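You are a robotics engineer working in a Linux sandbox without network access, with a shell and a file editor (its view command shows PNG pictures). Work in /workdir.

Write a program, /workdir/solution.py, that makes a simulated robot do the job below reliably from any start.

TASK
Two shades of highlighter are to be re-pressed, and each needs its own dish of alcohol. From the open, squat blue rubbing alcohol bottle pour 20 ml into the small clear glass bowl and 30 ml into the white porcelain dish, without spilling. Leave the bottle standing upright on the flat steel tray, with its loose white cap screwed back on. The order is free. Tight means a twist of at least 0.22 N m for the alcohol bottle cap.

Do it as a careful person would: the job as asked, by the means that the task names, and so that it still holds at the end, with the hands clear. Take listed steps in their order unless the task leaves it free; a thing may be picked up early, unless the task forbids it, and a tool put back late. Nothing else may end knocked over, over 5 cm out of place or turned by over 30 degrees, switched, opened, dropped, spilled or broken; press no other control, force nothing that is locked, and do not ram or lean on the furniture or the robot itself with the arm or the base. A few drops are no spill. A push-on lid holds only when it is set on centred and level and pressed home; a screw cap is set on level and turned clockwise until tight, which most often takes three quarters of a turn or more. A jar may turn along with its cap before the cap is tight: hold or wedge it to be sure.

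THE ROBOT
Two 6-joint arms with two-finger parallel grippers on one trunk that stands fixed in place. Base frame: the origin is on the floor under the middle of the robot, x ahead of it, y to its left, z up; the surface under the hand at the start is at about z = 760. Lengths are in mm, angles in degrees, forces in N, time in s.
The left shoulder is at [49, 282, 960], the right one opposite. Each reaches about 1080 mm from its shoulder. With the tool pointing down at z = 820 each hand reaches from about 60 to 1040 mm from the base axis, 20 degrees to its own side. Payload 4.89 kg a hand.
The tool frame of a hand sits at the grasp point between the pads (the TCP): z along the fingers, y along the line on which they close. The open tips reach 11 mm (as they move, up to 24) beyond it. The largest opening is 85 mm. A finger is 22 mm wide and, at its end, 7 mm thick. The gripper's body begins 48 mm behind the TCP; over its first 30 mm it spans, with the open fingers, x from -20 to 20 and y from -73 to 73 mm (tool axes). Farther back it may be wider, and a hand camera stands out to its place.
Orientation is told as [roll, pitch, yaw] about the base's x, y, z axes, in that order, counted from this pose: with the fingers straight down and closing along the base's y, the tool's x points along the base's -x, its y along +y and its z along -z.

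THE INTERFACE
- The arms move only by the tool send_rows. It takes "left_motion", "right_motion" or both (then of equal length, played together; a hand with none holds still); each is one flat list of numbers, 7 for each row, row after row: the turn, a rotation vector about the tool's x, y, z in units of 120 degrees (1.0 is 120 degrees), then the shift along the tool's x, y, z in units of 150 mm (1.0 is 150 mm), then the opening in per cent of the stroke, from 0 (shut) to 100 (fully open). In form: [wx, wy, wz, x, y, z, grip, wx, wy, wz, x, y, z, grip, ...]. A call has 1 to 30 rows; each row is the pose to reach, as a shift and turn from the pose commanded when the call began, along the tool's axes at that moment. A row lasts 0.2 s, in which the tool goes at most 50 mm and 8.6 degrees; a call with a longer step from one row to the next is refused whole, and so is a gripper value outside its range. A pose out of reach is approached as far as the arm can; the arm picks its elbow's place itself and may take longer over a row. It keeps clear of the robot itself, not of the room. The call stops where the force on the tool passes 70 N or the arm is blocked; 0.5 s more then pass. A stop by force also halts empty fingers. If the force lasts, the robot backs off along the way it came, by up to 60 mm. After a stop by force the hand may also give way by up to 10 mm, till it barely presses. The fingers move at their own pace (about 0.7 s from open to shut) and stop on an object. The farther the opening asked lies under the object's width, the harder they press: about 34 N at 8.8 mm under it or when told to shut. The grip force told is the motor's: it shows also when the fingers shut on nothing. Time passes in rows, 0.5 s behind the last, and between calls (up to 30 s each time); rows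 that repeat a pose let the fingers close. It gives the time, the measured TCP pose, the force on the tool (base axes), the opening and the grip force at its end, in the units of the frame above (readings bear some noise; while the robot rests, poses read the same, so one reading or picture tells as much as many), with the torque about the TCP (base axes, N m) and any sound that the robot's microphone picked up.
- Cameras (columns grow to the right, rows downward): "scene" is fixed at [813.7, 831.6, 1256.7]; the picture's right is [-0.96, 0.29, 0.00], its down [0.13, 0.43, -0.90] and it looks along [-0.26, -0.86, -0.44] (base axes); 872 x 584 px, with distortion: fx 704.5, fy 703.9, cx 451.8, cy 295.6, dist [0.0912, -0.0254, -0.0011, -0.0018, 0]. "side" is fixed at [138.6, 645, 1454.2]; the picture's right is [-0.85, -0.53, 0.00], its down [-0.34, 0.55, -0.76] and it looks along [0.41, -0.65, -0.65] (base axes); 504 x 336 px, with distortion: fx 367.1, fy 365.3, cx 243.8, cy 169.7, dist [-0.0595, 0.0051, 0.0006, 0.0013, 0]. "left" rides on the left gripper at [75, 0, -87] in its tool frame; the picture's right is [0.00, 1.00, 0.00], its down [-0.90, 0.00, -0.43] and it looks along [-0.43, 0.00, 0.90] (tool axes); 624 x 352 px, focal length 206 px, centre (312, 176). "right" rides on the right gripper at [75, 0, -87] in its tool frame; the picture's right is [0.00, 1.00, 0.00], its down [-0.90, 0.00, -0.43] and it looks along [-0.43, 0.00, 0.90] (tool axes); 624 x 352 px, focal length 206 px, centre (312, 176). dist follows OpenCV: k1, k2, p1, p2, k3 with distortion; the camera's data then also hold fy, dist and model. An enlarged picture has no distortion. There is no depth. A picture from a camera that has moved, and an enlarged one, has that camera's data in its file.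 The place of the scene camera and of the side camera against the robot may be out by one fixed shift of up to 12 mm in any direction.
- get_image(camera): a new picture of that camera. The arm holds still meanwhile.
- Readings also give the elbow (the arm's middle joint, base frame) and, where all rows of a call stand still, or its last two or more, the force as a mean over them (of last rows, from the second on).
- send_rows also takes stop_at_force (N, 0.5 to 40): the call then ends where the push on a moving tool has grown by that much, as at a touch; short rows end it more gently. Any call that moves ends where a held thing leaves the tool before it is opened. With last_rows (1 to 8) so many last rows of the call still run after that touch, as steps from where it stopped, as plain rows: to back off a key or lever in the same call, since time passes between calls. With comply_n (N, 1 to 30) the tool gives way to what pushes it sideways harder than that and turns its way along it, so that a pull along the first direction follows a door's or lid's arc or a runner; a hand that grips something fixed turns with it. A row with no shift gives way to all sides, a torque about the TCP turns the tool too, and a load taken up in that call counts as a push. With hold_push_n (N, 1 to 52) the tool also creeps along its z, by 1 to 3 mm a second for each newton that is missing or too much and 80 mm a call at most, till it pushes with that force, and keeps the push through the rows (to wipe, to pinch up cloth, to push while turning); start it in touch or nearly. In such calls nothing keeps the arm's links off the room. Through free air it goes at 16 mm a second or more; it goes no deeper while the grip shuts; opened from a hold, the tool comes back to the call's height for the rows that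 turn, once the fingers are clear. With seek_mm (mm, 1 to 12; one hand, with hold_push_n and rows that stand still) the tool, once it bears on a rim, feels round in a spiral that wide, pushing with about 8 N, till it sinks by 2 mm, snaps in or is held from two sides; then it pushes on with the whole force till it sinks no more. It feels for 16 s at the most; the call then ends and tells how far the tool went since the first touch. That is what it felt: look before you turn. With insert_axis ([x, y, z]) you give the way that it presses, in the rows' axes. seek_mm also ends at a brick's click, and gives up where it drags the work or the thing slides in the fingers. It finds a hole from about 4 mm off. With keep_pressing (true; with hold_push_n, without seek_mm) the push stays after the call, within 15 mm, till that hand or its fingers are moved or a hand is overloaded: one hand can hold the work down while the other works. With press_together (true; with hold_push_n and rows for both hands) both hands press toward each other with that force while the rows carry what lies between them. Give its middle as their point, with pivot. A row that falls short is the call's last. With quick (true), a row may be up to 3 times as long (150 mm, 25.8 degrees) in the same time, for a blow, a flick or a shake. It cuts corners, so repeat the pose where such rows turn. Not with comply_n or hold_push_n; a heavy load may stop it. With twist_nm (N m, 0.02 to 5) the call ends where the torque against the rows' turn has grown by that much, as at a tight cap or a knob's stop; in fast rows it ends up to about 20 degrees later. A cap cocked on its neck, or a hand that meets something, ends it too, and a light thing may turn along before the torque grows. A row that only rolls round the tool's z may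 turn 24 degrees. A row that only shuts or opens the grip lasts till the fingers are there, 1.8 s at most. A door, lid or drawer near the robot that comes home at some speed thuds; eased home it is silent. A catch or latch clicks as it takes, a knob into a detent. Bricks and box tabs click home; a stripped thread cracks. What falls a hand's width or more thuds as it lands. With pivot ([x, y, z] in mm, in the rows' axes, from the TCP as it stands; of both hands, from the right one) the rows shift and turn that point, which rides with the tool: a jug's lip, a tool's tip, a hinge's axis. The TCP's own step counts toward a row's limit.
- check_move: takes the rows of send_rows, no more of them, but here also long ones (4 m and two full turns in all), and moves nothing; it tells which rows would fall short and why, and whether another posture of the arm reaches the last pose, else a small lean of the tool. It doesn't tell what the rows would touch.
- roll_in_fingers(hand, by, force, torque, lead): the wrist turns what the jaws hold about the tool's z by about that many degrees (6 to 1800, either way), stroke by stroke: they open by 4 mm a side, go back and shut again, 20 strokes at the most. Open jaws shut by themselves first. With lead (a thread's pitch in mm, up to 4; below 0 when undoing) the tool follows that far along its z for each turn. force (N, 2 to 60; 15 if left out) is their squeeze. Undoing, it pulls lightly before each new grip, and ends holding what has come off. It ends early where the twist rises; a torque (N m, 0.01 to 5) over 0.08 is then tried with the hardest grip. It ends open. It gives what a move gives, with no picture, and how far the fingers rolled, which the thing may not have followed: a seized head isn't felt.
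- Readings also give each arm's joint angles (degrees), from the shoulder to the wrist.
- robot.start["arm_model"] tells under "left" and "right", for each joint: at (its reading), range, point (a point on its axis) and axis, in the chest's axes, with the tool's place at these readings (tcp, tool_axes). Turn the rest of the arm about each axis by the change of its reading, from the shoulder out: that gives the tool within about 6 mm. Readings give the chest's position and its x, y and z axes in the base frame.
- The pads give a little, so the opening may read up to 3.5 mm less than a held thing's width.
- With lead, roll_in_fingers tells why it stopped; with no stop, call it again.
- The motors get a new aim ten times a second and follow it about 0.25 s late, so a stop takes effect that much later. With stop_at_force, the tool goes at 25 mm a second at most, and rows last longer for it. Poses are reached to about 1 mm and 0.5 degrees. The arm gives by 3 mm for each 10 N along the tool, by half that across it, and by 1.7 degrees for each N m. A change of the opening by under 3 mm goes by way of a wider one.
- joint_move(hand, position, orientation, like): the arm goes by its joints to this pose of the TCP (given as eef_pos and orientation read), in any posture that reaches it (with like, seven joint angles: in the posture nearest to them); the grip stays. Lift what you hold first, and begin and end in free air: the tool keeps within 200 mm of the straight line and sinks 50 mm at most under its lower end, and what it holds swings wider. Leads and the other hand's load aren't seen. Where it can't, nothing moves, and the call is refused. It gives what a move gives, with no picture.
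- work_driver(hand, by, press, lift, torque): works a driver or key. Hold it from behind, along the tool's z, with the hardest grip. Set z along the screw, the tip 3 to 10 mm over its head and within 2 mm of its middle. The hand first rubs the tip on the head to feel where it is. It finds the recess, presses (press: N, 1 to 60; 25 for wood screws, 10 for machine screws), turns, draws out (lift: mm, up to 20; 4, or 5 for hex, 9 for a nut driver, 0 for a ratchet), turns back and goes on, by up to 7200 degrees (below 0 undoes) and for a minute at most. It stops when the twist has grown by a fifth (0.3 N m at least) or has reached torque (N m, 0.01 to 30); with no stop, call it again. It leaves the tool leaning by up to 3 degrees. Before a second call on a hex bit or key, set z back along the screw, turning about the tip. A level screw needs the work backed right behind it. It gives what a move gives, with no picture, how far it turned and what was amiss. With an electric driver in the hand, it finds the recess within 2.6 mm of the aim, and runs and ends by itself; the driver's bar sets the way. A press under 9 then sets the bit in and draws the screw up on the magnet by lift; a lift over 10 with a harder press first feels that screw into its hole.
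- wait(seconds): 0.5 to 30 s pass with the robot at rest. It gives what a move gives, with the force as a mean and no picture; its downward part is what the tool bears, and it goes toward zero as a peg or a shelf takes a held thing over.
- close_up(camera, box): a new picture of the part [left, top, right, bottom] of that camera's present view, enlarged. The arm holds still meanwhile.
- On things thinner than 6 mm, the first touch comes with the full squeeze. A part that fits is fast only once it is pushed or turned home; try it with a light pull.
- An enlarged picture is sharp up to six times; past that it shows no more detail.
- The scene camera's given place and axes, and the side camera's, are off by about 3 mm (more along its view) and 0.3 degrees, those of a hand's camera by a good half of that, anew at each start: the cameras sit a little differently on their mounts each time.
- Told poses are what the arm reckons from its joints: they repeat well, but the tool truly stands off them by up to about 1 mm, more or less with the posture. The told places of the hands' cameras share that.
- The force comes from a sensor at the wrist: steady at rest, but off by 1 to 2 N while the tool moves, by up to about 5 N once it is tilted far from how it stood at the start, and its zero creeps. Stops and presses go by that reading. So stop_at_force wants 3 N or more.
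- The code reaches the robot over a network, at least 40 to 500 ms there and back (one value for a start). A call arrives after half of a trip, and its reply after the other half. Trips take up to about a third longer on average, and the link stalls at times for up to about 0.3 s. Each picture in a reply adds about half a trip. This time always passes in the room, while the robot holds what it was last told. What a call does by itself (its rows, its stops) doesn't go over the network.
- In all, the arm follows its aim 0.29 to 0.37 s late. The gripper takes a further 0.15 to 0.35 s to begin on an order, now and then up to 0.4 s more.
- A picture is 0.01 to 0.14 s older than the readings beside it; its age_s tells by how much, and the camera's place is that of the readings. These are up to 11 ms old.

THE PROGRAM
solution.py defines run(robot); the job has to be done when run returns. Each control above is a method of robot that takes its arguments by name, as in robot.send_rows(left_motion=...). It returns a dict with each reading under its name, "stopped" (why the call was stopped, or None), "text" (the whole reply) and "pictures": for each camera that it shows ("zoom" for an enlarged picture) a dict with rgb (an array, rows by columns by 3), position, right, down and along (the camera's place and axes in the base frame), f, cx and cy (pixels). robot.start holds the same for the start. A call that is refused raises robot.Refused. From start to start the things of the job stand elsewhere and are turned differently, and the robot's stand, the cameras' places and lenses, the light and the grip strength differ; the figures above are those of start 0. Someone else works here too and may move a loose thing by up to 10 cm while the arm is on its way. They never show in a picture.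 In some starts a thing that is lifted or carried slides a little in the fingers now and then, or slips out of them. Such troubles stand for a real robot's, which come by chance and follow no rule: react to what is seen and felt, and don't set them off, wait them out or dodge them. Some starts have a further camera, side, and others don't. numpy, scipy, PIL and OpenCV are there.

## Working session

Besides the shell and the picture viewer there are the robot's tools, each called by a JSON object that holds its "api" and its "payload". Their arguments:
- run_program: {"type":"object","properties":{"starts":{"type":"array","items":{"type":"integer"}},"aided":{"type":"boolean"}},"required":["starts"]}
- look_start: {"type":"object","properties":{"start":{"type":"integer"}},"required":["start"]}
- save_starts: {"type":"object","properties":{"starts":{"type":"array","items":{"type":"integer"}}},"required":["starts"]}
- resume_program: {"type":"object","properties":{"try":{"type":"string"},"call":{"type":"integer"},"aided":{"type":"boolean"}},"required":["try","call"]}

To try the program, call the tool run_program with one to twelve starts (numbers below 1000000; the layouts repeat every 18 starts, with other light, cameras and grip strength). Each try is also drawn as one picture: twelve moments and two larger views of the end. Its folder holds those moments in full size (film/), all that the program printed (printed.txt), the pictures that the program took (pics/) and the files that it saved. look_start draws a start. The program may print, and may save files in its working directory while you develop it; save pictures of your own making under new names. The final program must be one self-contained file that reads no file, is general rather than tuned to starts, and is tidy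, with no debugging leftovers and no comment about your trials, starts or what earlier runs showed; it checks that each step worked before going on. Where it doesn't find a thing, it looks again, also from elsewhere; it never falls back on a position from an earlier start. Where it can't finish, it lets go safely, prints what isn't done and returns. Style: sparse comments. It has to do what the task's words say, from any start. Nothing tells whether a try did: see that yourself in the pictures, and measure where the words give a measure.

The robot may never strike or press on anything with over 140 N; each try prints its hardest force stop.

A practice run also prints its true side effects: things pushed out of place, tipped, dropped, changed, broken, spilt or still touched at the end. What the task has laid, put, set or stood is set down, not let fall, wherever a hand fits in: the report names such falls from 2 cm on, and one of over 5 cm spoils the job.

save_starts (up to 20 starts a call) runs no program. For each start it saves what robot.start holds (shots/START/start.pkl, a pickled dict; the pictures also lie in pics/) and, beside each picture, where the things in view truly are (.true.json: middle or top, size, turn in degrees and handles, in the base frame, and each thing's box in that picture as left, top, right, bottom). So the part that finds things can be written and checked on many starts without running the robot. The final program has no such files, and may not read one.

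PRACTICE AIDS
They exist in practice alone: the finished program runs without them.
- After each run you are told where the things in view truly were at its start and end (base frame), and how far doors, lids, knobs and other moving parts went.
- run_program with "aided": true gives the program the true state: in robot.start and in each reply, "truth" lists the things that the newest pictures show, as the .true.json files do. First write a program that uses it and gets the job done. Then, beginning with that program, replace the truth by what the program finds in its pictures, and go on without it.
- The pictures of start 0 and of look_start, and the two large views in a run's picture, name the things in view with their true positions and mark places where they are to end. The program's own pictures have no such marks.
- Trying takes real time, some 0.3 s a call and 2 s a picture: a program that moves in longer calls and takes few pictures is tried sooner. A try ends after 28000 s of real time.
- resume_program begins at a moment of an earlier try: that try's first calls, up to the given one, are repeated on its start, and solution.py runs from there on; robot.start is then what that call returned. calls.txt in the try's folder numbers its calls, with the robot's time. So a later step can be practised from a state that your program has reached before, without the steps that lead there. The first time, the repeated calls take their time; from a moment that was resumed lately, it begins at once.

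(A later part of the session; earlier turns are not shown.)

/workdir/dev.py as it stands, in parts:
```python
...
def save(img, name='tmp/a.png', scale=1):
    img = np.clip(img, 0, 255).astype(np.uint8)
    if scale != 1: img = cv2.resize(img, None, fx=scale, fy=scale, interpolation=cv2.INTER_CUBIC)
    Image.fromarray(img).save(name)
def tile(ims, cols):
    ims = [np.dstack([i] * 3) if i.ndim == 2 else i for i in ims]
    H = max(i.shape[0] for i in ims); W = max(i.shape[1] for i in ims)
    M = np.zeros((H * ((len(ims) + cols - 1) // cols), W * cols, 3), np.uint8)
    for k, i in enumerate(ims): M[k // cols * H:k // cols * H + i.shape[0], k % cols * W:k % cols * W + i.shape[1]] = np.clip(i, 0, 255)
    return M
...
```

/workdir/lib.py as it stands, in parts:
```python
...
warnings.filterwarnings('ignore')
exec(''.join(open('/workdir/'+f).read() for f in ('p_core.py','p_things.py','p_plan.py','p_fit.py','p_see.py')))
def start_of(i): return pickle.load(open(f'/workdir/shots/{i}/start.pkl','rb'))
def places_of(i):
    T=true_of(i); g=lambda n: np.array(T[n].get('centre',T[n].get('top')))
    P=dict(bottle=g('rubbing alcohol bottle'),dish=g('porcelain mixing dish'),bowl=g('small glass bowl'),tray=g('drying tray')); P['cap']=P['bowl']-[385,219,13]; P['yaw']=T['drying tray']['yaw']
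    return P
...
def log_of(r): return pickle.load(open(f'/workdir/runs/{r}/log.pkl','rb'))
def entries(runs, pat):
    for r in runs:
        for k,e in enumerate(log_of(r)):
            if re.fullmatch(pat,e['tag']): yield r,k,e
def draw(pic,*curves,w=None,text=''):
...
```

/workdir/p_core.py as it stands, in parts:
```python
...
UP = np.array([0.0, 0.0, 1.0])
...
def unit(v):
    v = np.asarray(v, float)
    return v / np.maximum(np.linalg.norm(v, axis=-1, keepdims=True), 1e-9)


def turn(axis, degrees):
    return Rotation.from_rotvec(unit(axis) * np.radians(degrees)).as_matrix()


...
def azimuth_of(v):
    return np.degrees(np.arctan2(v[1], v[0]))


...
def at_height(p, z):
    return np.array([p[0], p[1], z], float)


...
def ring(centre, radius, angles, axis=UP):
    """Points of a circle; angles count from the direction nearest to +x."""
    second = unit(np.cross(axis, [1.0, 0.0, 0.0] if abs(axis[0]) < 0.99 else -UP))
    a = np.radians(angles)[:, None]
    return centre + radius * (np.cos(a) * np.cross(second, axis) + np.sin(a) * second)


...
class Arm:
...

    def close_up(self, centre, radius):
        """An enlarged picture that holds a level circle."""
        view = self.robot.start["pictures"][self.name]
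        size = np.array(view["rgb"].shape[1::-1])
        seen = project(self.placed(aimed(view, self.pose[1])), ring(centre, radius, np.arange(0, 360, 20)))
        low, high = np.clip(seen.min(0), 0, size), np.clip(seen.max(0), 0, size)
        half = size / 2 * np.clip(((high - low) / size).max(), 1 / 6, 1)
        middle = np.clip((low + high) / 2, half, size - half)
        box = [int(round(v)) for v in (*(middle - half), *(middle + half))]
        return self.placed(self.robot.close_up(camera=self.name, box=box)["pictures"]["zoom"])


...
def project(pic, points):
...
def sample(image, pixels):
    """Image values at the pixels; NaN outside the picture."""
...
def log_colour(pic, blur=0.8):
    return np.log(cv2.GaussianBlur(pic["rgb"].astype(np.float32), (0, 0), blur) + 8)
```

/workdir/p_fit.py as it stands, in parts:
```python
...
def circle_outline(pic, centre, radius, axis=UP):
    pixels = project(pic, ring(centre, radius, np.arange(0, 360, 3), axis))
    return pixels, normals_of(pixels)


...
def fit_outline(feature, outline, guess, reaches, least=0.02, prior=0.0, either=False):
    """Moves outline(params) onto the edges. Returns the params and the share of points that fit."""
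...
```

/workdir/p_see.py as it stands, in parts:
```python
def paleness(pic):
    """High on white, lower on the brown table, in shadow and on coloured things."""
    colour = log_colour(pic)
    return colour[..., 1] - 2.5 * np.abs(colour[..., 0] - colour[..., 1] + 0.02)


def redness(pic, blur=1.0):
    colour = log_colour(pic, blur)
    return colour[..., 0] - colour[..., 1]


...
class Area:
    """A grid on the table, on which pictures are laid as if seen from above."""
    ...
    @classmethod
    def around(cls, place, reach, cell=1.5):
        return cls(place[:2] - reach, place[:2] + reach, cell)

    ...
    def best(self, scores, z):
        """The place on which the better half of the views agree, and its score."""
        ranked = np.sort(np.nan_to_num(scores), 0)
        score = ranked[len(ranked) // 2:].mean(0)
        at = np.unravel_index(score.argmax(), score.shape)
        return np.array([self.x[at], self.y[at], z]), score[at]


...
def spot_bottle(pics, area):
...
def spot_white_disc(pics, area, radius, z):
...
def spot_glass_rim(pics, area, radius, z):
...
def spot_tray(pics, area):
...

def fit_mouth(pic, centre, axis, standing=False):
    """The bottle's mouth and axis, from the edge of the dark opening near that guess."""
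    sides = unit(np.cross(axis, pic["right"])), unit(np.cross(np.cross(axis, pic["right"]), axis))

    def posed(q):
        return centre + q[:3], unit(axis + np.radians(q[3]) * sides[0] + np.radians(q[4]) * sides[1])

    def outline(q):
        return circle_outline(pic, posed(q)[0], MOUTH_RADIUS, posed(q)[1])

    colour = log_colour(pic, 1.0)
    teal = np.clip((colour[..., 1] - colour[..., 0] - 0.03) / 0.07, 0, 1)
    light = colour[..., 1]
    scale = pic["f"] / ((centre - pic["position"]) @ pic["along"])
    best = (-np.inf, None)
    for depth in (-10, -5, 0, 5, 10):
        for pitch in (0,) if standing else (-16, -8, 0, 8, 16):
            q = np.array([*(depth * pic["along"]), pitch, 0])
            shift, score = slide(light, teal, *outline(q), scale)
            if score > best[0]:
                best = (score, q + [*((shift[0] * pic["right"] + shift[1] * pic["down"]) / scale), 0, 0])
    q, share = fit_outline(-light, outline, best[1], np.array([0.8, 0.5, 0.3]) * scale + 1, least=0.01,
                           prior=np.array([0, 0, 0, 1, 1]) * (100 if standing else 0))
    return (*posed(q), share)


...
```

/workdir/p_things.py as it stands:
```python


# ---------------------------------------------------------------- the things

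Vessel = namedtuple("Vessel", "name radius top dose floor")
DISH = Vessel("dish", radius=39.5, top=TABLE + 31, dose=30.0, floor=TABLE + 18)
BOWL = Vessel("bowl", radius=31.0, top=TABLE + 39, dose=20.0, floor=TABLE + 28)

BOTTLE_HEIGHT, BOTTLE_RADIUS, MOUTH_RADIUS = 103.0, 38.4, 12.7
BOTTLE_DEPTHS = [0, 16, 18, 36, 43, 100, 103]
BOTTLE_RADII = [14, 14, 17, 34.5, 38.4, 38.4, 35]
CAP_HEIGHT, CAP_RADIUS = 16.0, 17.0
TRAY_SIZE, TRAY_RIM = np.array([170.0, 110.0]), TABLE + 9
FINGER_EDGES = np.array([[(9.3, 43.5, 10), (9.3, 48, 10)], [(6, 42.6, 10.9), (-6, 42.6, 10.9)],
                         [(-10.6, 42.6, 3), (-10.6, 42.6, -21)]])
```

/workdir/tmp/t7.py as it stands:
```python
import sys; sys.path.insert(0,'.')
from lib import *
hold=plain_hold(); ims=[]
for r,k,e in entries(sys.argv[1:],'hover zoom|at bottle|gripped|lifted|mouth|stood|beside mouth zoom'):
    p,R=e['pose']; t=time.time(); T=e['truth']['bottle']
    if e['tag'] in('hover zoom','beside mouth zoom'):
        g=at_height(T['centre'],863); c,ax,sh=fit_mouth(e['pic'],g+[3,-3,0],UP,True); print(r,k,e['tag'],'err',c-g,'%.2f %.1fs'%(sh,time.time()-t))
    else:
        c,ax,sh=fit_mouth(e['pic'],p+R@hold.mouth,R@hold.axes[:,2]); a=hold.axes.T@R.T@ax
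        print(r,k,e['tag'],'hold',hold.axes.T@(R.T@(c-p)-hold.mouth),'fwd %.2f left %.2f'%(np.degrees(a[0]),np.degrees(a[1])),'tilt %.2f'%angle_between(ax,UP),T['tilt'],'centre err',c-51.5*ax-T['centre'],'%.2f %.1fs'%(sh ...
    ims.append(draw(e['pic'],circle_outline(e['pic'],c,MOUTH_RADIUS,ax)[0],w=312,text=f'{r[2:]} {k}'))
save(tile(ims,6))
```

View /workdir/tmp/a.png

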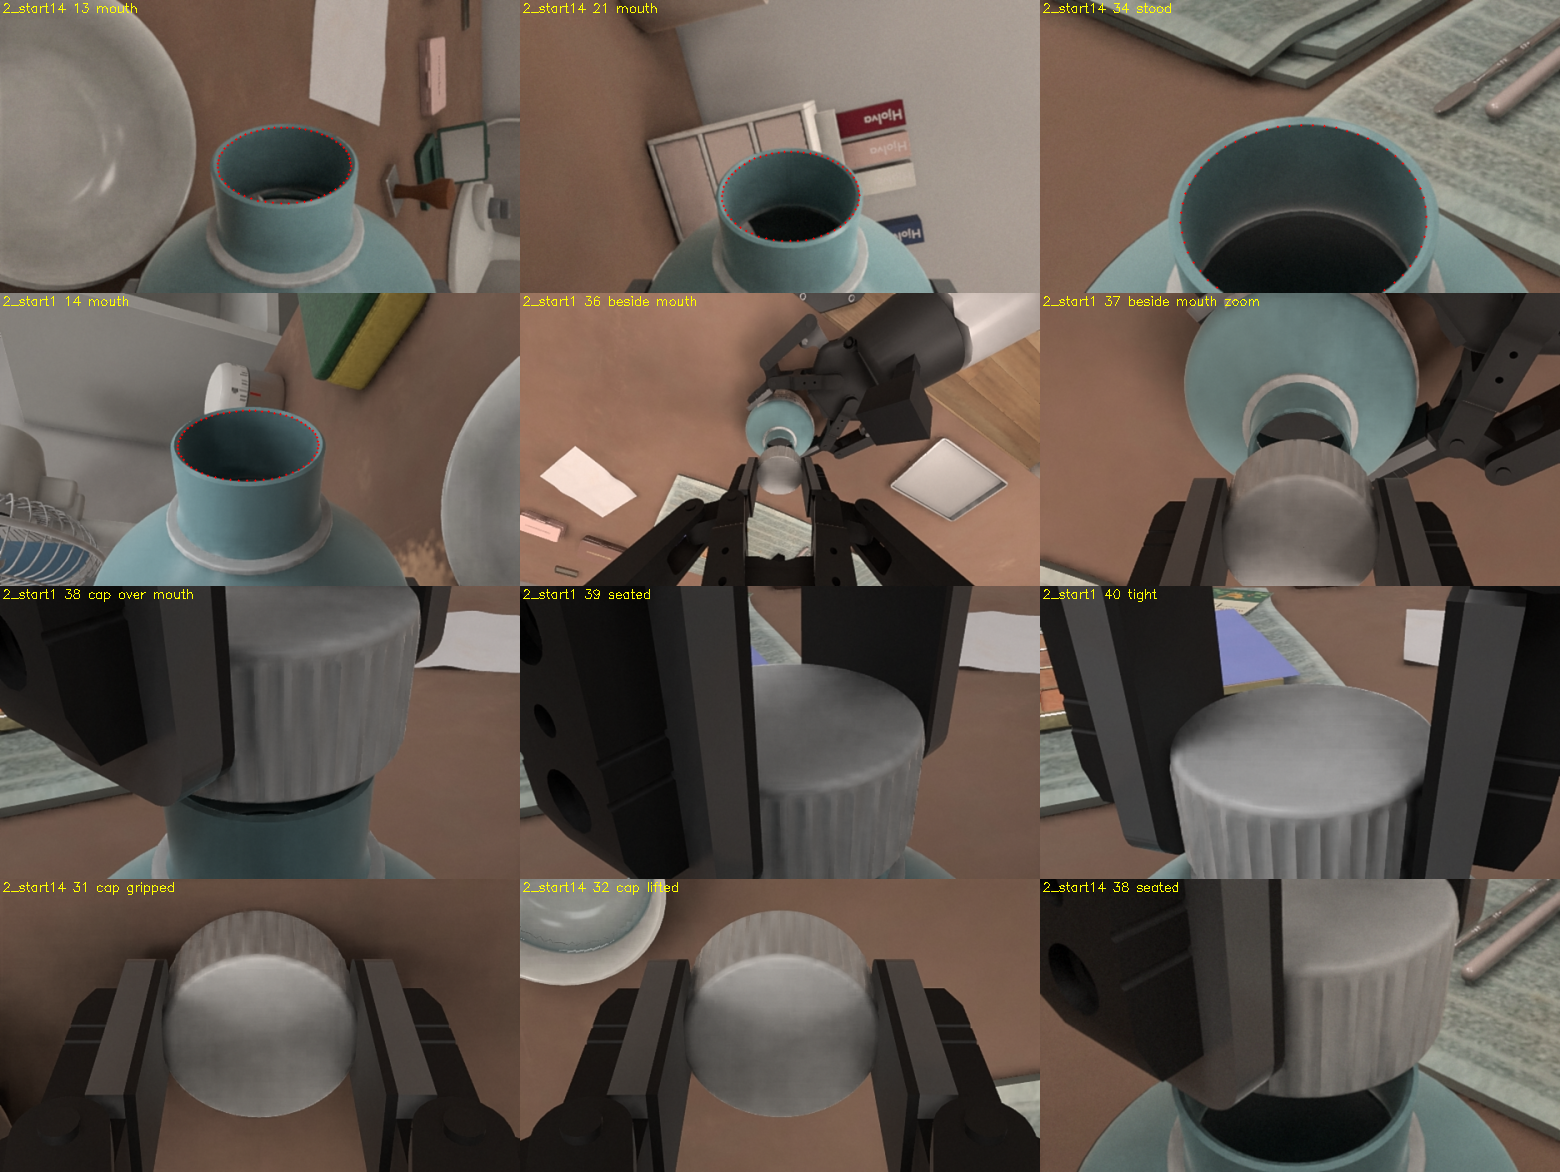

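```bash
cd /workdir && python3 - <<'EOF'
s=open('p_see.py').read()
s=s.replace('''    light = colour[..., 1]
''','''    light = colour[..., 1] - 6 * np.maximum(colour[..., 0] - colour[..., 1] + 0.1, 0)
''')
open('p_see.py','w').write(s)
s=open('p_things.py').read().replace('38.4, 12.7','38.4, 12.6'); open('p_things.py','w').write(s)
s=open('p_core.py').read()
s=s.replace('''    def close_up(self, centre, radius):
        """An enlarged picture that holds a level circle."""''','''    def close_up(self, centre, radius, axis=UP):
        """An enlarged picture that holds a circle."""''').replace("ring(centre, radius, np.arange(0, 360, 20)))","ring(centre, radius, np.arange(0, 360, 20), axis))")
open('p_core.py','w').write(s)
EOF
python3 tmp/t7.py 012_start1 012_start14 | grep -E 'mouth hold|hover|stood'
cat > tmp/t9.py <<'EOF'
import sys; sys.path.insert(0,'.')
from lib import *
ims=[]
for r,k,e in entries(['012_start1','012_start14'],'(look zoom|pool) bowl'):
    c=at_height(e['truth']['bowl']['centre'],798); pic=e['pic']
    a0=azimuth_of(c-pic['position'])
    A=np.radians(a0+np.arange(-180,180,.45))[None,:]; R=np.arange(38,8,-.125)[:,None]
    im=np.nan_to_num(sample(pic['rgb'],project(pic,np.stack([c[0]+R*np.cos(A),c[1]+R*np.sin(A),0*A*R+c[2]],-1))))*1.6
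    for rr in (31,28): im[int((38-rr)*8),::6]=(255,0,0)
    ims.append(im); print(r,k,pic['position']-c)
save(tile(ims,2))
EOF
python3 tmp/t9.py
```

```text
012_start1 5 hover zoom err [-0.23  0.27 -0.49] 0.97 0.1s
012_start1 14 mouth hold [ 1.01 -0.12  0.48] fwd 0.53 left 0.15 tilt 72.97 73 centre err [ 0.14  1.07 -0.04] 0.92 0.5s
012_start1 18 mouth hold [ 1.04 -0.11  0.47] fwd 0.53 left 0.26 tilt 72.97 73 centre err [ 0.45  0.64 -0.16] 0.92 0.5s
012_start1 22 mouth hold [ 1.14 -0.09  0.45] fwd 0.46 left 0.16 tilt 76.17 76 centre err [-0.05  0.96  0.08] 0.97 0.5s
012_start1 26 mouth hold [ 1.07 -0.1   0.43] fwd 0.56 left 0.10 tilt 76.03 76 centre err [-0.95  0.66 -0.43] 0.95 0.5s
012_start1 29 mouth hold [ 1.08 -0.04  0.73] fwd 0.30 left 0.02 tilt 0.09 0 centre err [-0.27  0.68 -0.35] 1.00 0.2s
012_start1 35 stood hold [1.09 0.07 0.58] fwd 0.39 left 0.04 tilt 0.19 0 centre err [-0.69  0.06 -0.71] 1.00 0.2s
012_start14 5 hover zoom err [ 0.12  0.57 -0.66] 0.96 0.1s
012_start14 13 mouth hold [ 3.1   0.09 -3.17] fwd -1.38 left -0.14 tilt 72.19 72 centre err [-0.13  0.09 -0.6 ] 0.93 0.5s
012_start14 17 mouth hold [ 3.04 -0.   -3.21] fwd -1.25 left -0.17 tilt 72.33 72 centre err [ 0.37 -0.43  0.33] 0.88 0.5s
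012_start14 21 mouth hold [-0.34  0.03 -8.01] fwd -4.96 left -0.09 tilt 75.88 76 centre err [-0.71 -0.21 -0.1 ] 0.92 0.5s
012_start14 25 mouth hold [-0.41  0.07 -8.07] fwd -4.78 left -0.22 tilt 75.77 76 centre err [-0.92  0.08 -0.29] 0.88 0.5s
012_start14 28 mouth hold [-0.53  0.07 -7.94] fwd -5.09 left 0.01 tilt 4.90 6 centre err [ 0.42 -0.14 -0.56] 1.00 0.2s
012_start14 34 stood hold [-4.05 -0.01 -9.23] fwd -10.84 left -0.08 tilt 11.01 12 centre err [-0.53  0.6  -0.09] 0.80 0.2s
012_start1 21 [-78.14  17.47 150.16]
012_start1 24 [-70.69  -4.87  93.78]
012_start1 25 [-70.91  -4.91  94.65]
012_start14 20 [-82.43  -9.3  140.95]
012_start14 23 [-72.16   4.02  91.9 ]
012_start14 24 [-72.53   4.01  92.59]
```

View /workdir/tmp/a.png

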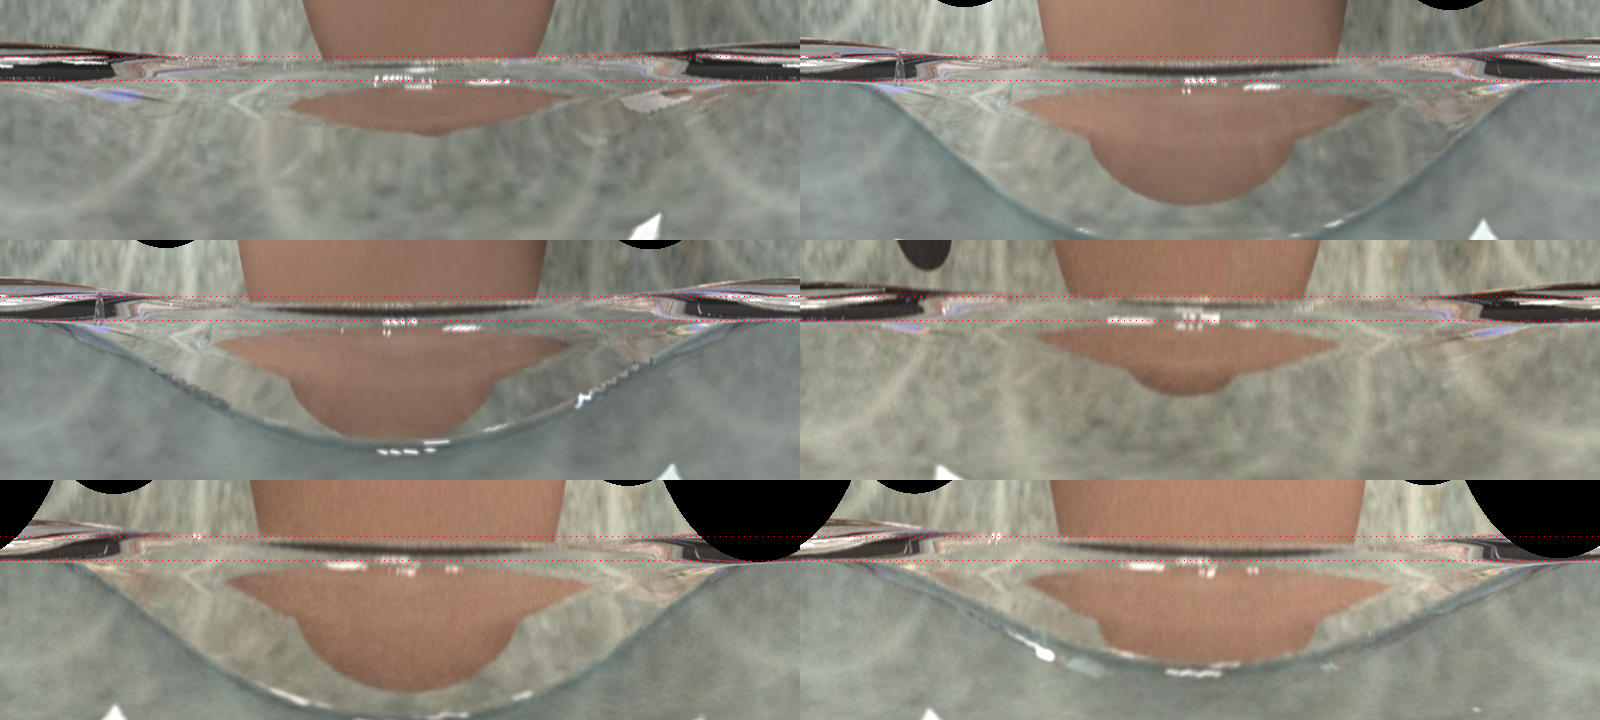

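```bash
cd /workdir && cat >> p_see.py <<'EOF'
def unrolled(pic, image, centre, angles, radii):
    """The image round a level circle, by angle and radius, smoothed along the circle."""
    points = centre + radii[:, None] * ring(np.zeros(3), 1, angles)[:, None]
    strips = sample(image, project(pic, points))
    seen = np.isfinite(strips).all(axis=tuple(range(1, strips.ndim)))
    return ndimage.gaussian_filter1d(np.nan_to_num(strips), 3, axis=0), ndimage.minimum_filter1d(seen, 13)


def fit_rim(pic, vessel, place):
    """A vessel's middle, from the outermost edge along the far side of its rim."""
    colour, centre, share = log_colour(pic), at_height(place, vessel.top - 1), 0.0
    for reach in (4.0, 2.0, 1.2):
        angles = azimuth_of(centre - pic["position"]) + np.arange(-120, 121.0)
        offsets = np.arange(-reach, reach + 2.6, 0.125)
        strips, seen = unrolled(pic, colour, centre, angles, vessel.radius + offsets)
        edge = np.linalg.norm(np.gradient(strips, 0.125, axis=1), axis=2)
        edge = np.log(edge + 0.04)
        beyond = ndimage.uniform_filter1d(edge, 15, axis=1)
        score = edge[:, :-20] - beyond[:, 13:-7]
        found, seen = offsets[score.argmax(1)], seen & (score.max(1) > 0.4)
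        if seen.sum() < 60:
            return centre, 0.0
        ways = ring(np.zeros(3), 1, angles)[seen, :2]
        shift = np.zeros(2)
        for loss in ("soft_l1", "cauchy"):
            fit = least_squares(lambda q: ways @ q - found[seen], shift, loss=loss, f_scale=0.3)
            shift = fit.x
        centre, share = centre + [*shift, 0], (np.abs(fit.fun) < 0.7).sum() / len(angles)
    return centre, share


EOF
cat > tmp/t10.py <<'EOF'
import sys; sys.path.insert(0,'.')
from lib import *
ims=[]
def blue(pic): c=log_colour(pic,1.0); return c[...,2]-c[...,0]
for r,k,e in entries(sys.argv[1:],'(look zoom|empty|pool|after) (dish|bowl)'):
    v=DISH if 'dish' in e['tag'] else BOWL; pic=e['pic']; T=np.array(e['truth'][v.name]['centre'])
    p,sc=spot_white_disc([pic],Area.around(T,40,1.),v.radius,v.top) if v is DISH else spot_glass_rim([pic],Area.around(T,60,0.75),v.radius,v.top-1)
    c,sh=fit_rim(pic,v,p); out=f'{r} {k} {e["tag"]} spot {(p-T)[:2]} {sc:.2f} rim {(c-T)[:2]} {sh:.2f}'
    cur=[circle_outline(pic,c,v.radius)[0][::3]]
    if e['tag'][:4] in('pool','afte'):
        f=blue(pic); best=(-9,)
        def ol(q):
            px,n=circle_outline(pic,at_height(c,q[0]),q[1]); return px[vis],n[vis]
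        for z in np.arange(768,792,1.):
            for rad in np.arange(16,36,.5):
                pts=ring(at_height(c,z),rad,np.arange(0,360,3)); at=pts+(pic['position']-pts)*((v.top-z)/(pic['position'][2]-z)); vis=np.hypot(*(at-c)[:,:2].T)<v.radius-3.5
                if vis.sum()<50: continue
                px,n=ol((z,rad)); d=np.nan_to_num(sample(f,px[None]-2.5*n)-sample(f,px[None]+2.5*n))
                s=np.clip(d,-.05,.06).sum()
                if s>best[0]: best=(s,z,rad,vis)
        vis=best[3]; q,s2=fit_outline(f,ol,best[1:3],(4,3),least=0.004)
        out+=f' pool z {q[0]-760:.2f} r {q[1]:.2f} vis {vis.mean():.2f} share {s2:.2f}'; cur.append(ol(q)[0][::2])
        ims.append(draw(pic,*cur,w=468,text=f'{r[2:]} {k}'))
    print(out)
save(tile(ims,3))
EOF
python3 tmp/t10.py 012_start1 012_start14
```

```text
012_start1 13 look zoom dish spot [-40. -12.] 0.00 rim [-40. -12.] 0.00
012_start1 15 empty dish spot [-40. -27.] 0.00 rim [-40. -27.] 0.00
012_start1 16 pool dish spot [-40. -21.] 0.00 rim [-40. -21.] 0.00 pool z 14.00 r 25.00 vis 1.00 share 0.00
012_start1 17 pool dish spot [-40. -22.] 0.00 rim [-40. -22.] 0.00 pool z 23.00 r 28.50 vis 1.00 share 0.00
012_start1 19 after dish spot [-40. -12.] 0.00 rim [-40. -12.] 0.00 pool z 10.80 r 16.22 vis 1.00 share 0.19
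012_start1 21 look zoom bowl spot [0. 0.] 0.42 rim [-0.3   0.29] 0.94
012_start1 23 empty bowl spot [-1.5   0.75] 0.45 rim [-1.05  0.33] 0.95
012_start1 24 pool bowl spot [-0.75  0.75] 0.42 rim [-1.32  0.19] 0.93 pool z 21.51 r 21.82 vis 0.79 share 0.91
012_start1 25 pool bowl spot [-0.75  0.75] 0.44 rim [-1.46  0.2 ] 0.94 pool z 27.52 r 23.24 vis 0.88 share 0.59
012_start1 27 after bowl spot [0.   0.75] 0.47 rim [0.28 0.44] 0.79 pool z 24.96 r 24.03 vis 1.00 share 0.73
012_start14 12 look zoom dish spot [-40. -30.] 0.00 rim [-40. -30.] 0.00
012_start14 14 empty dish spot [-40. -25.] 0.00 rim [-40. -25.] 0.00
012_start14 15 pool dish spot [-40. -23.] 0.00 rim [-40. -23.] 0.00 pool z 25.20 r 17.39 vis 1.00 share 0.17
012_start14 16 pool dish spot [-40. -24.] 0.00 rim [-40. -24.] 0.00 pool z 14.66 r 19.61 vis 1.00 share 0.14
012_start14 18 after dish spot [-40. -29.] 0.00 rim [-36.52 -27.96] 0.29 pool z 17.41 r 22.49 vis 1.00 share 0.25
012_start14 20 look zoom bowl spot [-1.5  0. ] 0.44 rim [-0.18 -0.31] 0.93
012_start14 22 empty bowl spot [ 0.75 -1.5 ] 0.35 rim [-1.14 -0.27] 0.93
012_start14 23 pool bowl spot [ 0.75 -1.5 ] 0.35 rim [-1.3  -0.35] 0.86 pool z 23.48 r 22.45 vis 0.76 share 0.78
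012_start14 24 pool bowl spot [ 0.75 -0.75] 0.36 rim [-1.54 -0.4 ] 0.90 pool z 31.02 r 23.54 vis 1.00 share 0.39
012_start14 26 after bowl spot [0. 0.] 0.49 rim [ 0.52 -0.32] 0.74 pool z 28.93 r 24.39 vis 0.69 share 0.59
```

View /workdir/tmp/a.png

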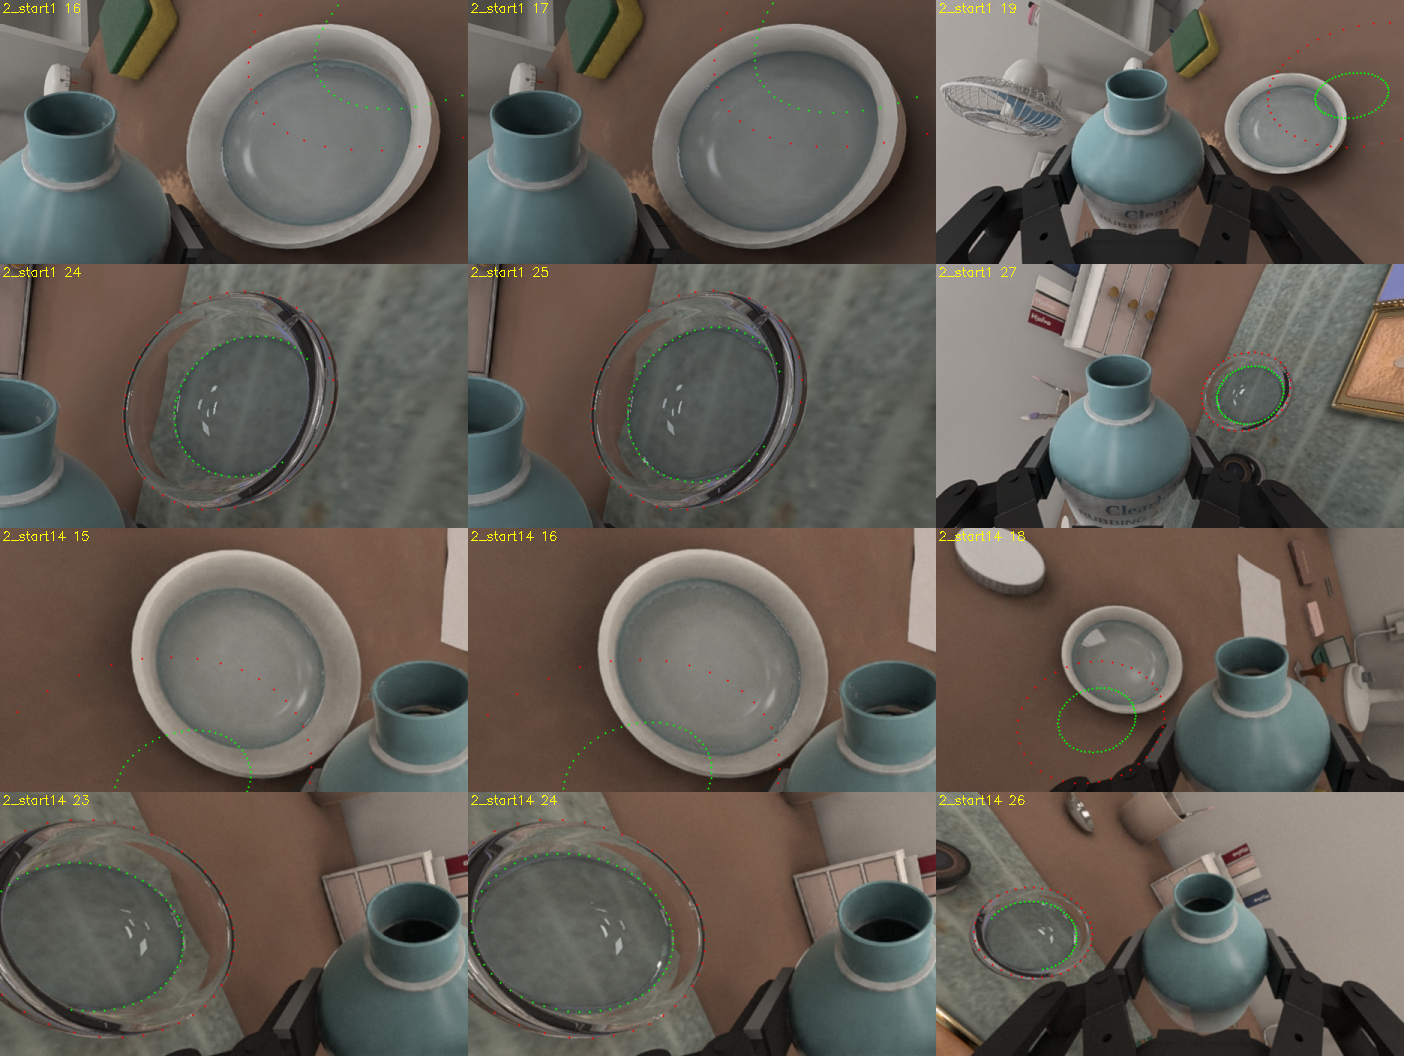

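```bash
cd /workdir && python3 - <<'EOF'
s=open('p_see.py').read()
old=s[s.index('def fit_mouth('):s.index('def unrolled(')]
new='''def fit_circle(pic, feature, centre, axis, radius, reaches, level=False):
    """A circle's middle and axis from a guess, and the share of its edge that fits."""
    first = unit(np.cross(axis, pic["right"]))
    sides = np.radians([first, np.cross(first, axis)])

    def posed(q):
        return centre + q[:3], unit(axis + q[3:] @ sides)

    scale = pic["f"] / ((centre - pic["position"]) @ pic["along"])
    q, share = fit_outline(feature, lambda q: circle_outline(pic, posed(q)[0], radius, posed(q)[1]),
                           np.zeros(5), np.array(reaches) * scale + 1, least=0.01,
                           prior=np.array([0, 0, 1, 3, 3]) * (10 if level else 0))
    return (*posed(q), share)


def fit_mouth(pic, centre, axis, level=False):
    """The bottle's mouth, from the edge of the dark opening anywhere in a close-up."""
    colour = log_colour(pic, 1.0)
    red = colour[..., 0] - colour[..., 1]
    light = colour[..., 1] - 6 * np.maximum(red + 0.1, 0)
    scale = pic["f"] / ((centre - pic["position"]) @ pic["along"])
    shrink = max(scale / 2.5, 1)
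    small, teal = [cv2.resize(part, None, fx=1 / shrink, fy=1 / shrink, interpolation=cv2.INTER_AREA)
                   for part in (light, np.clip((-0.03 - red) / 0.07, 0, 1))]

    def moved(image, by):
        return cv2.warpAffine(image, np.c_[np.eye(2), -by / shrink], image.shape[::-1])

    best = (-np.inf, centre, axis)
    for nearer in (1.0,) if level else (0.88, 0.94, 1.0, 1.06, 1.12):
        for pitch in (0,) if level else (-16, -8, 0, 8, 16):
            guess = pic["position"] + (centre - pic["position"]) * nearer, turn(pic["right"], pitch) @ axis
            pixels, normals = circle_outline(pic, guess[0], MOUTH_RADIUS, guess[1])
            middle, score = pixels.mean(0), 0
            for point, mm in zip(pixels[::3] - middle, normals[::3] * scale):
                step = moved(small, point + 0.45 * mm) - moved(small, point - 0.9 * mm)
                score += np.clip(step, -0.1, 0.25) * moved(teal, point - 0.5 * mm) * moved(teal, point + 0.3 * mm)
            if score.max() > best[0]:
                at = (np.array(np.unravel_index(score.argmax(), score.shape))[::-1] + 0.5) * shrink - 0.5
                place = guess[0] + (at - middle) @ [pic["right"], pic["down"]] * nearer / scale
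                if level:
                    ray = place - pic["position"]
                    place = pic["position"] + ray * (centre - pic["position"])[2] / ray[2]
                best = (score.max(), place, guess[1])
    return fit_circle(pic, -light, *best[1:], MOUTH_RADIUS, (0.8, 0.5, 0.3), level)


def fit_cap(pic, centre, axis=UP, level=False):
    """The middle and axis of the cap's top."""
    return fit_circle(pic, paleness(pic), centre, axis, CAP_TOP_RADIUS, (4, 2, 1, 0.6), level)


def fit_tray(pic, place, yaw):
    def outline(q):
        pixels, normals = [], []
        middle, axes = at_height(q, TRAY_RIM - 1), turn(UP, q[2]).T[:2]
        for k, sign in ((0, 1), (0, -1), (1, 1), (1, -1)):
            half = (TRAY_SIZE[1 - k] / 2 - 14) * axes[1 - k]
            edge = project(pic, middle + sign * TRAY_SIZE[k] / 2 * axes[k] + np.linspace(-half, half, 25))
            normal = unit(edge[-1] - edge[0])[::-1] * [1, -1]
            pixels.append(edge)
            normals.append(np.tile(normal * np.sign(normal @ (edge[0] - project(pic, middle))), (25, 1)))
        return np.concatenate(pixels), np.concatenate(normals)

    scale = pic["f"] / np.linalg.norm(place - pic["position"])
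    q, share = fit_outline(-np.maximum(redness(pic), 0.02), outline, [*place[:2], yaw],
                           np.array([8, 4]) * scale + 1, least=0.008)
    return at_height(q, TRAY_RIM), q[2], share


'''
s=s.replace(old,new)
s=s.replace('''    def around(cls, place, reach, cell=1.5):''','''    def around(cls, place, reach, cell=2.0):''')
open('p_see.py','w').write(s)
s=open('p_things.py').read().replace('CAP_HEIGHT, CAP_RADIUS = 16.0, 17.0','CAP_HEIGHT, CAP_RADIUS, CAP_TOP_RADIUS = 16.0, 17.0, 16.6'); open('p_things.py','w').write(s)
EOF
python3 tmp/t7.py 012_start1 012_start14 | grep -E 'mouth hold|hover|stood' | cut -c1-150
cat > tmp/t11.py <<'EOF'
import sys; sys.path.insert(0,'.')
from lib import *
ims=[]
for r,k,e in entries(sys.argv[1:],'over cap zoom|cap gripped|cap lifted|beside mouth zoom'):
    p,R=e['pose']; pic=e['pic']; T=np.array(e['truth']['cap']['centre'])+8*UP
    if e['tag']=='over cap zoom': c,ax,sh=fit_cap(pic,T+[2,-2,0],UP,True)
    else: c,ax,sh=fit_cap(pic,p+R@[0,0,11.],-R[:,2])
    print(r,k,e['tag'],c-T,'tool',R.T@(c-p),np.degrees(R.T@ax)[:2],sh)
    ims.append(draw(pic,circle_outline(pic,c,CAP_TOP_RADIUS,ax)[0][::2],w=390,text=f'{r[2:]} {k}'))
for r in sys.argv[1:]:
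    L=log_of(r); pics=[e['pic'] for e in L if e['tag']=='survey']; P=places_of(int(r.split('start')[1])%18)
    t=time.time(); A=Area((280,-600),(1080,600),2.0); out=[]
    for k,f in (('bottle',lambda: spot_bottle(pics,Area((280,-600),(1080,600),3.0))),('dish',lambda: spot_white_disc(pics,A,39.5,791)),('cap',lambda: spot_white_disc(pics,A,17,776)),('bowl',lambda: spot_glass_rim(pics,A,31,798))):
        p,sc=f(); out.append(f'{k} {(p-P[k])[:2]} {sc:.2f}')
    p,yaw,sc=spot_tray(pics,Area((240,-600),(1080,600),4.0)); out.append(f'tray {(p-P["tray"])[:2]} {(yaw-P["yaw"]+90)%180-90} {sc:.2f}')
    print(r,' | '.join(out),'%.1fs'%(time.time()-t))
    for pic in pics:
        q,y,sh=fit_tray(pic,p,yaw); print('   tray fit',(q-P['tray'])[:2],round((y-P["yaw"]+90)%180-90,1),sh)
    for e in L:
        if e['tag'] in('hover','end'):
            T=np.array(e['truth']['bottle']['centre']); p,sc=spot_bottle([e['pic']],Area.around(T,170,3.)); print('   ',e['tag'],(p-T)[:2],sc)
save(tile(ims,4))
for i in range(18):
    s=start_of(i); P=places_of(i); pic=s['pictures']['scene']
    p,yaw,sc=spot_tray([pic],Area.around(P['tray'],230,4.0)); q,y,sh=fit_tray(pic,p,yaw); print(i,np.round(pic['position']),(p-P['tray'])[:2],'%.2f'%sc,(q-P['tray'])[:2],round((y-P["yaw"]+90)%180-90,1),sh)
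EOF
python3 tmp/t11.py 012_start1 012_start14 012_start7
```

```text
012_start1 5 hover zoom err [-0.88  0.4  -0.09] 1.00 0.1s
012_start1 14 mouth hold [ 1.   -0.12  0.48] fwd 0.53 left 0.15 tilt 72.97 73 centre err [ 0.14  1.07 -0.04] 0.92 0.5s
012_start1 18 mouth hold [ 1.05 -0.12  0.46] fwd 0.54 left 0.22 tilt 73.02 73 centre err [ 0.47  0.65 -0.14] 0.93 0.5s
012_start1 22 mouth hold [ 1.14 -0.09  0.45] fwd 0.46 left 0.16 tilt 76.17 76 centre err [-0.05  0.96  0.08] 0.97 0.5s
012_start1 26 mouth hold [ 1.07 -0.1   0.43] fwd 0.56 left 0.10 tilt 76.03 76 centre err [-0.95  0.66 -0.43] 0.95 0.5s
012_start1 29 mouth hold [ 1.08 -0.04  0.73] fwd 0.30 left 0.02 tilt 0.09 0 centre err [-0.27  0.68 -0.35] 1.00 0.2s
012_start1 35 stood hold [1.09 0.07 0.58] fwd 0.39 left 0.04 tilt 0.19 0 centre err [-0.69  0.06 -0.71] 1.00 0.2s
012_start14 5 hover zoom err [-0.66  0.33 -0.14] 1.00 0.1s
012_start14 13 mouth hold [ 3.08  0.09 -3.17] fwd -1.33 left -0.11 tilt 72.24 72 centre err [-0.17  0.07 -0.54] 0.93 0.5s
012_start14 17 mouth hold [ 3.06 -0.   -3.22] fwd -1.26 left -0.17 tilt 72.33 72 centre err [ 0.38 -0.44  0.32] 0.88 0.5s
012_start14 21 mouth hold [-0.32  0.04 -8.02] fwd -4.96 left -0.03 tilt 75.94 76 centre err [-0.68 -0.23 -0.06] 0.90 0.5s
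012_start14 25 mouth hold [-0.42  0.06 -8.06] fwd -4.79 left -0.21 tilt 75.78 76 centre err [-0.92  0.08 -0.28] 0.90 0.5s
012_start14 28 mouth hold [-0.52  0.07 -7.95] fwd -5.12 left 0.04 tilt 4.93 6 centre err [ 0.44 -0.16 -0.57] 1.00 0.2s
012_start14 34 stood hold [-4.05 -0.01 -9.23] fwd -10.83 left -0.10 tilt 11.00 12 centre err [-0.54  0.6  -0.09] 0.80 0.2s
012_start1 31 over cap zoom [-2.1   1.37  2.44] tool [-28.36   0.89 121.51] [ 0.1 -0.2] 0.9416666666666667
012_start1 32 cap gripped [-1.09 -7.06 10.26] tool [7.79 0.06 0.76] [-7.84 -0.22] 0.43333333333333335
012_start1 33 cap lifted [-1.59 -7.82 10.72] tool [8.15 0.09 0.48] [-8.39  1.43] 0.43333333333333335
012_start1 37 beside mouth zoom [-7.07 -4.03  9.01] tool [8.09 0.17 1.79] [-9.64 -0.47] 0.4
012_start14 30 over cap zoom [1.45 0.9  2.02] tool [-28.48   1.34 121.88] [-0. -0.] 0.925
012_start14 31 cap gripped [-8.16  1.09 10.06] tool [ 7.98 -0.03  1.1 ] [-7.33 -1.54] 0.5666666666666667
012_start14 32 cap lifted [-7.25  1.44  9.33] tool [7.79 0.04 1.53] [-7.11  0.09] 0.5
012_start14 36 beside mouth zoom [-0.61  7.94  9.91] tool [ 7.84 -0.17  1.12] [-6.7   3.58] 0.575
012_start1 bottle [ 0. -1.] 0.23 | dish [0. 2.] 0.89 | cap [ 0. -1.] 1.09 | bowl [-317. -516.] 0.39 | tray [-2.  3.] 1.0 0.81 9.2s
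   tray fit [-1.34 -2.23] 0.2 0.5
   tray fit [ 0.8  -1.35] 0.2 0.49
   tray fit [-2.  3.] 1.0 0.0
   tray fit [-2.  3.] 1.0 0.0
    hover [-8.  1.] 0.77467203
    end [-26.  -5.] 0.004926458
012_start14 bottle [0. 5.] 0.64 | dish [0. 0.] 0.89 | cap [ 2. -1.] 1.12 | bowl [-375. -290.] 0.34 | tray [3. 2.] -2.0 0.91 9.0s
   tray fit [-0.91  2.28] 0.9 0.54
   tray fit [-1.81 -1.74] 0.3 0.53
   tray fit [3.22 0.59] 0.7 0.51
   tray fit [ 3.88 -0.01] 0.6 0.5
    hover [-8. -2.] 0.6439114
    end [-8. -8.] 0.6542889
012_start7 bottle [-1.  4.] 0.58 | dish [-2.  1.] 0.90 | cap [0. 0.] 1.15 | bowl [-3.  1.] 0.41 | tray [1. 2.] 2.0 0.90 8.7s
   tray fit [-1.63 -0.59] -0.5 0.5
   tray fit [-0.5  -2.02] -0.3 0.35
   tray fit [1. 2.] 2.0 0.0
   tray fit [1. 2.] 2.0 0.0
    hover [-2.  1.] 0.8194041
0 [ 814.  832. 1257.] [-14. -14.] 0.84 [-10.27  -9.59] -0.3 0.5
1 [ 259. -821. 1245.] [14. 34.] 0.86 [ 9.21 24.2 ] 0.1 0.51
2 [ 149. -655. 1196.] [-2. 22.] 0.59 [ 0.7  19.89] 0.1 0.5
3 [ 950.  757. 1219.] [ -6. -10.] 0.97 [-2.13 -6.85] -0.4 0.91
4 [ 504. -887. 1079.] [ 2. 70.] 0.41 [ 1.98 46.3 ] -0.8 0.44
5 [ 842.  733. 1164.] [-10. -14.] 0.94 [ -6.18 -11.58] 0.3 0.5
6 [ 152. -651. 1206.] [-6.  6.] 0.82 [-6.34  2.01] 0.6 1.0
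7 [  90. -666. 1247.] [10. 22.] 0.91 [10.9  15.19] -0.1 0.58
8 [  117. -1227.  1364.] [ 2. 18.] 0.87 [-0.91 10.89] 0.4 0.67
9 [ -62. -835. 1297.] [ 6. 26.] 0.53 [ 2.7  21.64] 0.5 0.52
10 [ 313. -927. 1116.] [ 6. 50.] 0.45 [ 6.46 48.93] -0.0 0.5
11 [ 921.  854. 1155.] [-10. -10.] 0.89 [-6.73 -3.14] 0.0 0.56
12 [1078.  681. 1254.] [ -6. -10.] 0.91 [-2.83 -4.54] -0.2 0.5
13 [ 727.  729. 1298.] [-2. -2.] 0.81 [-0.01  3.51] -0.2 0.5
14 [1003.  613. 1209.] [ 2. -6.] 0.90 [ 1.01 -2.99] 0.5 0.67
15 [   3. -627. 1239.] [10. -2.] 0.58 [ 3.43 -4.51] -0.4 0.52
16 [ 239. -772. 1171.] [ 2. 18.] 0.89 [ 0.8  10.79] 0.4 0.54
17 [   11. -1201.  1304.] [-2.  6.] 0.76 [-4.88  0.87] -0.0 0.95
```

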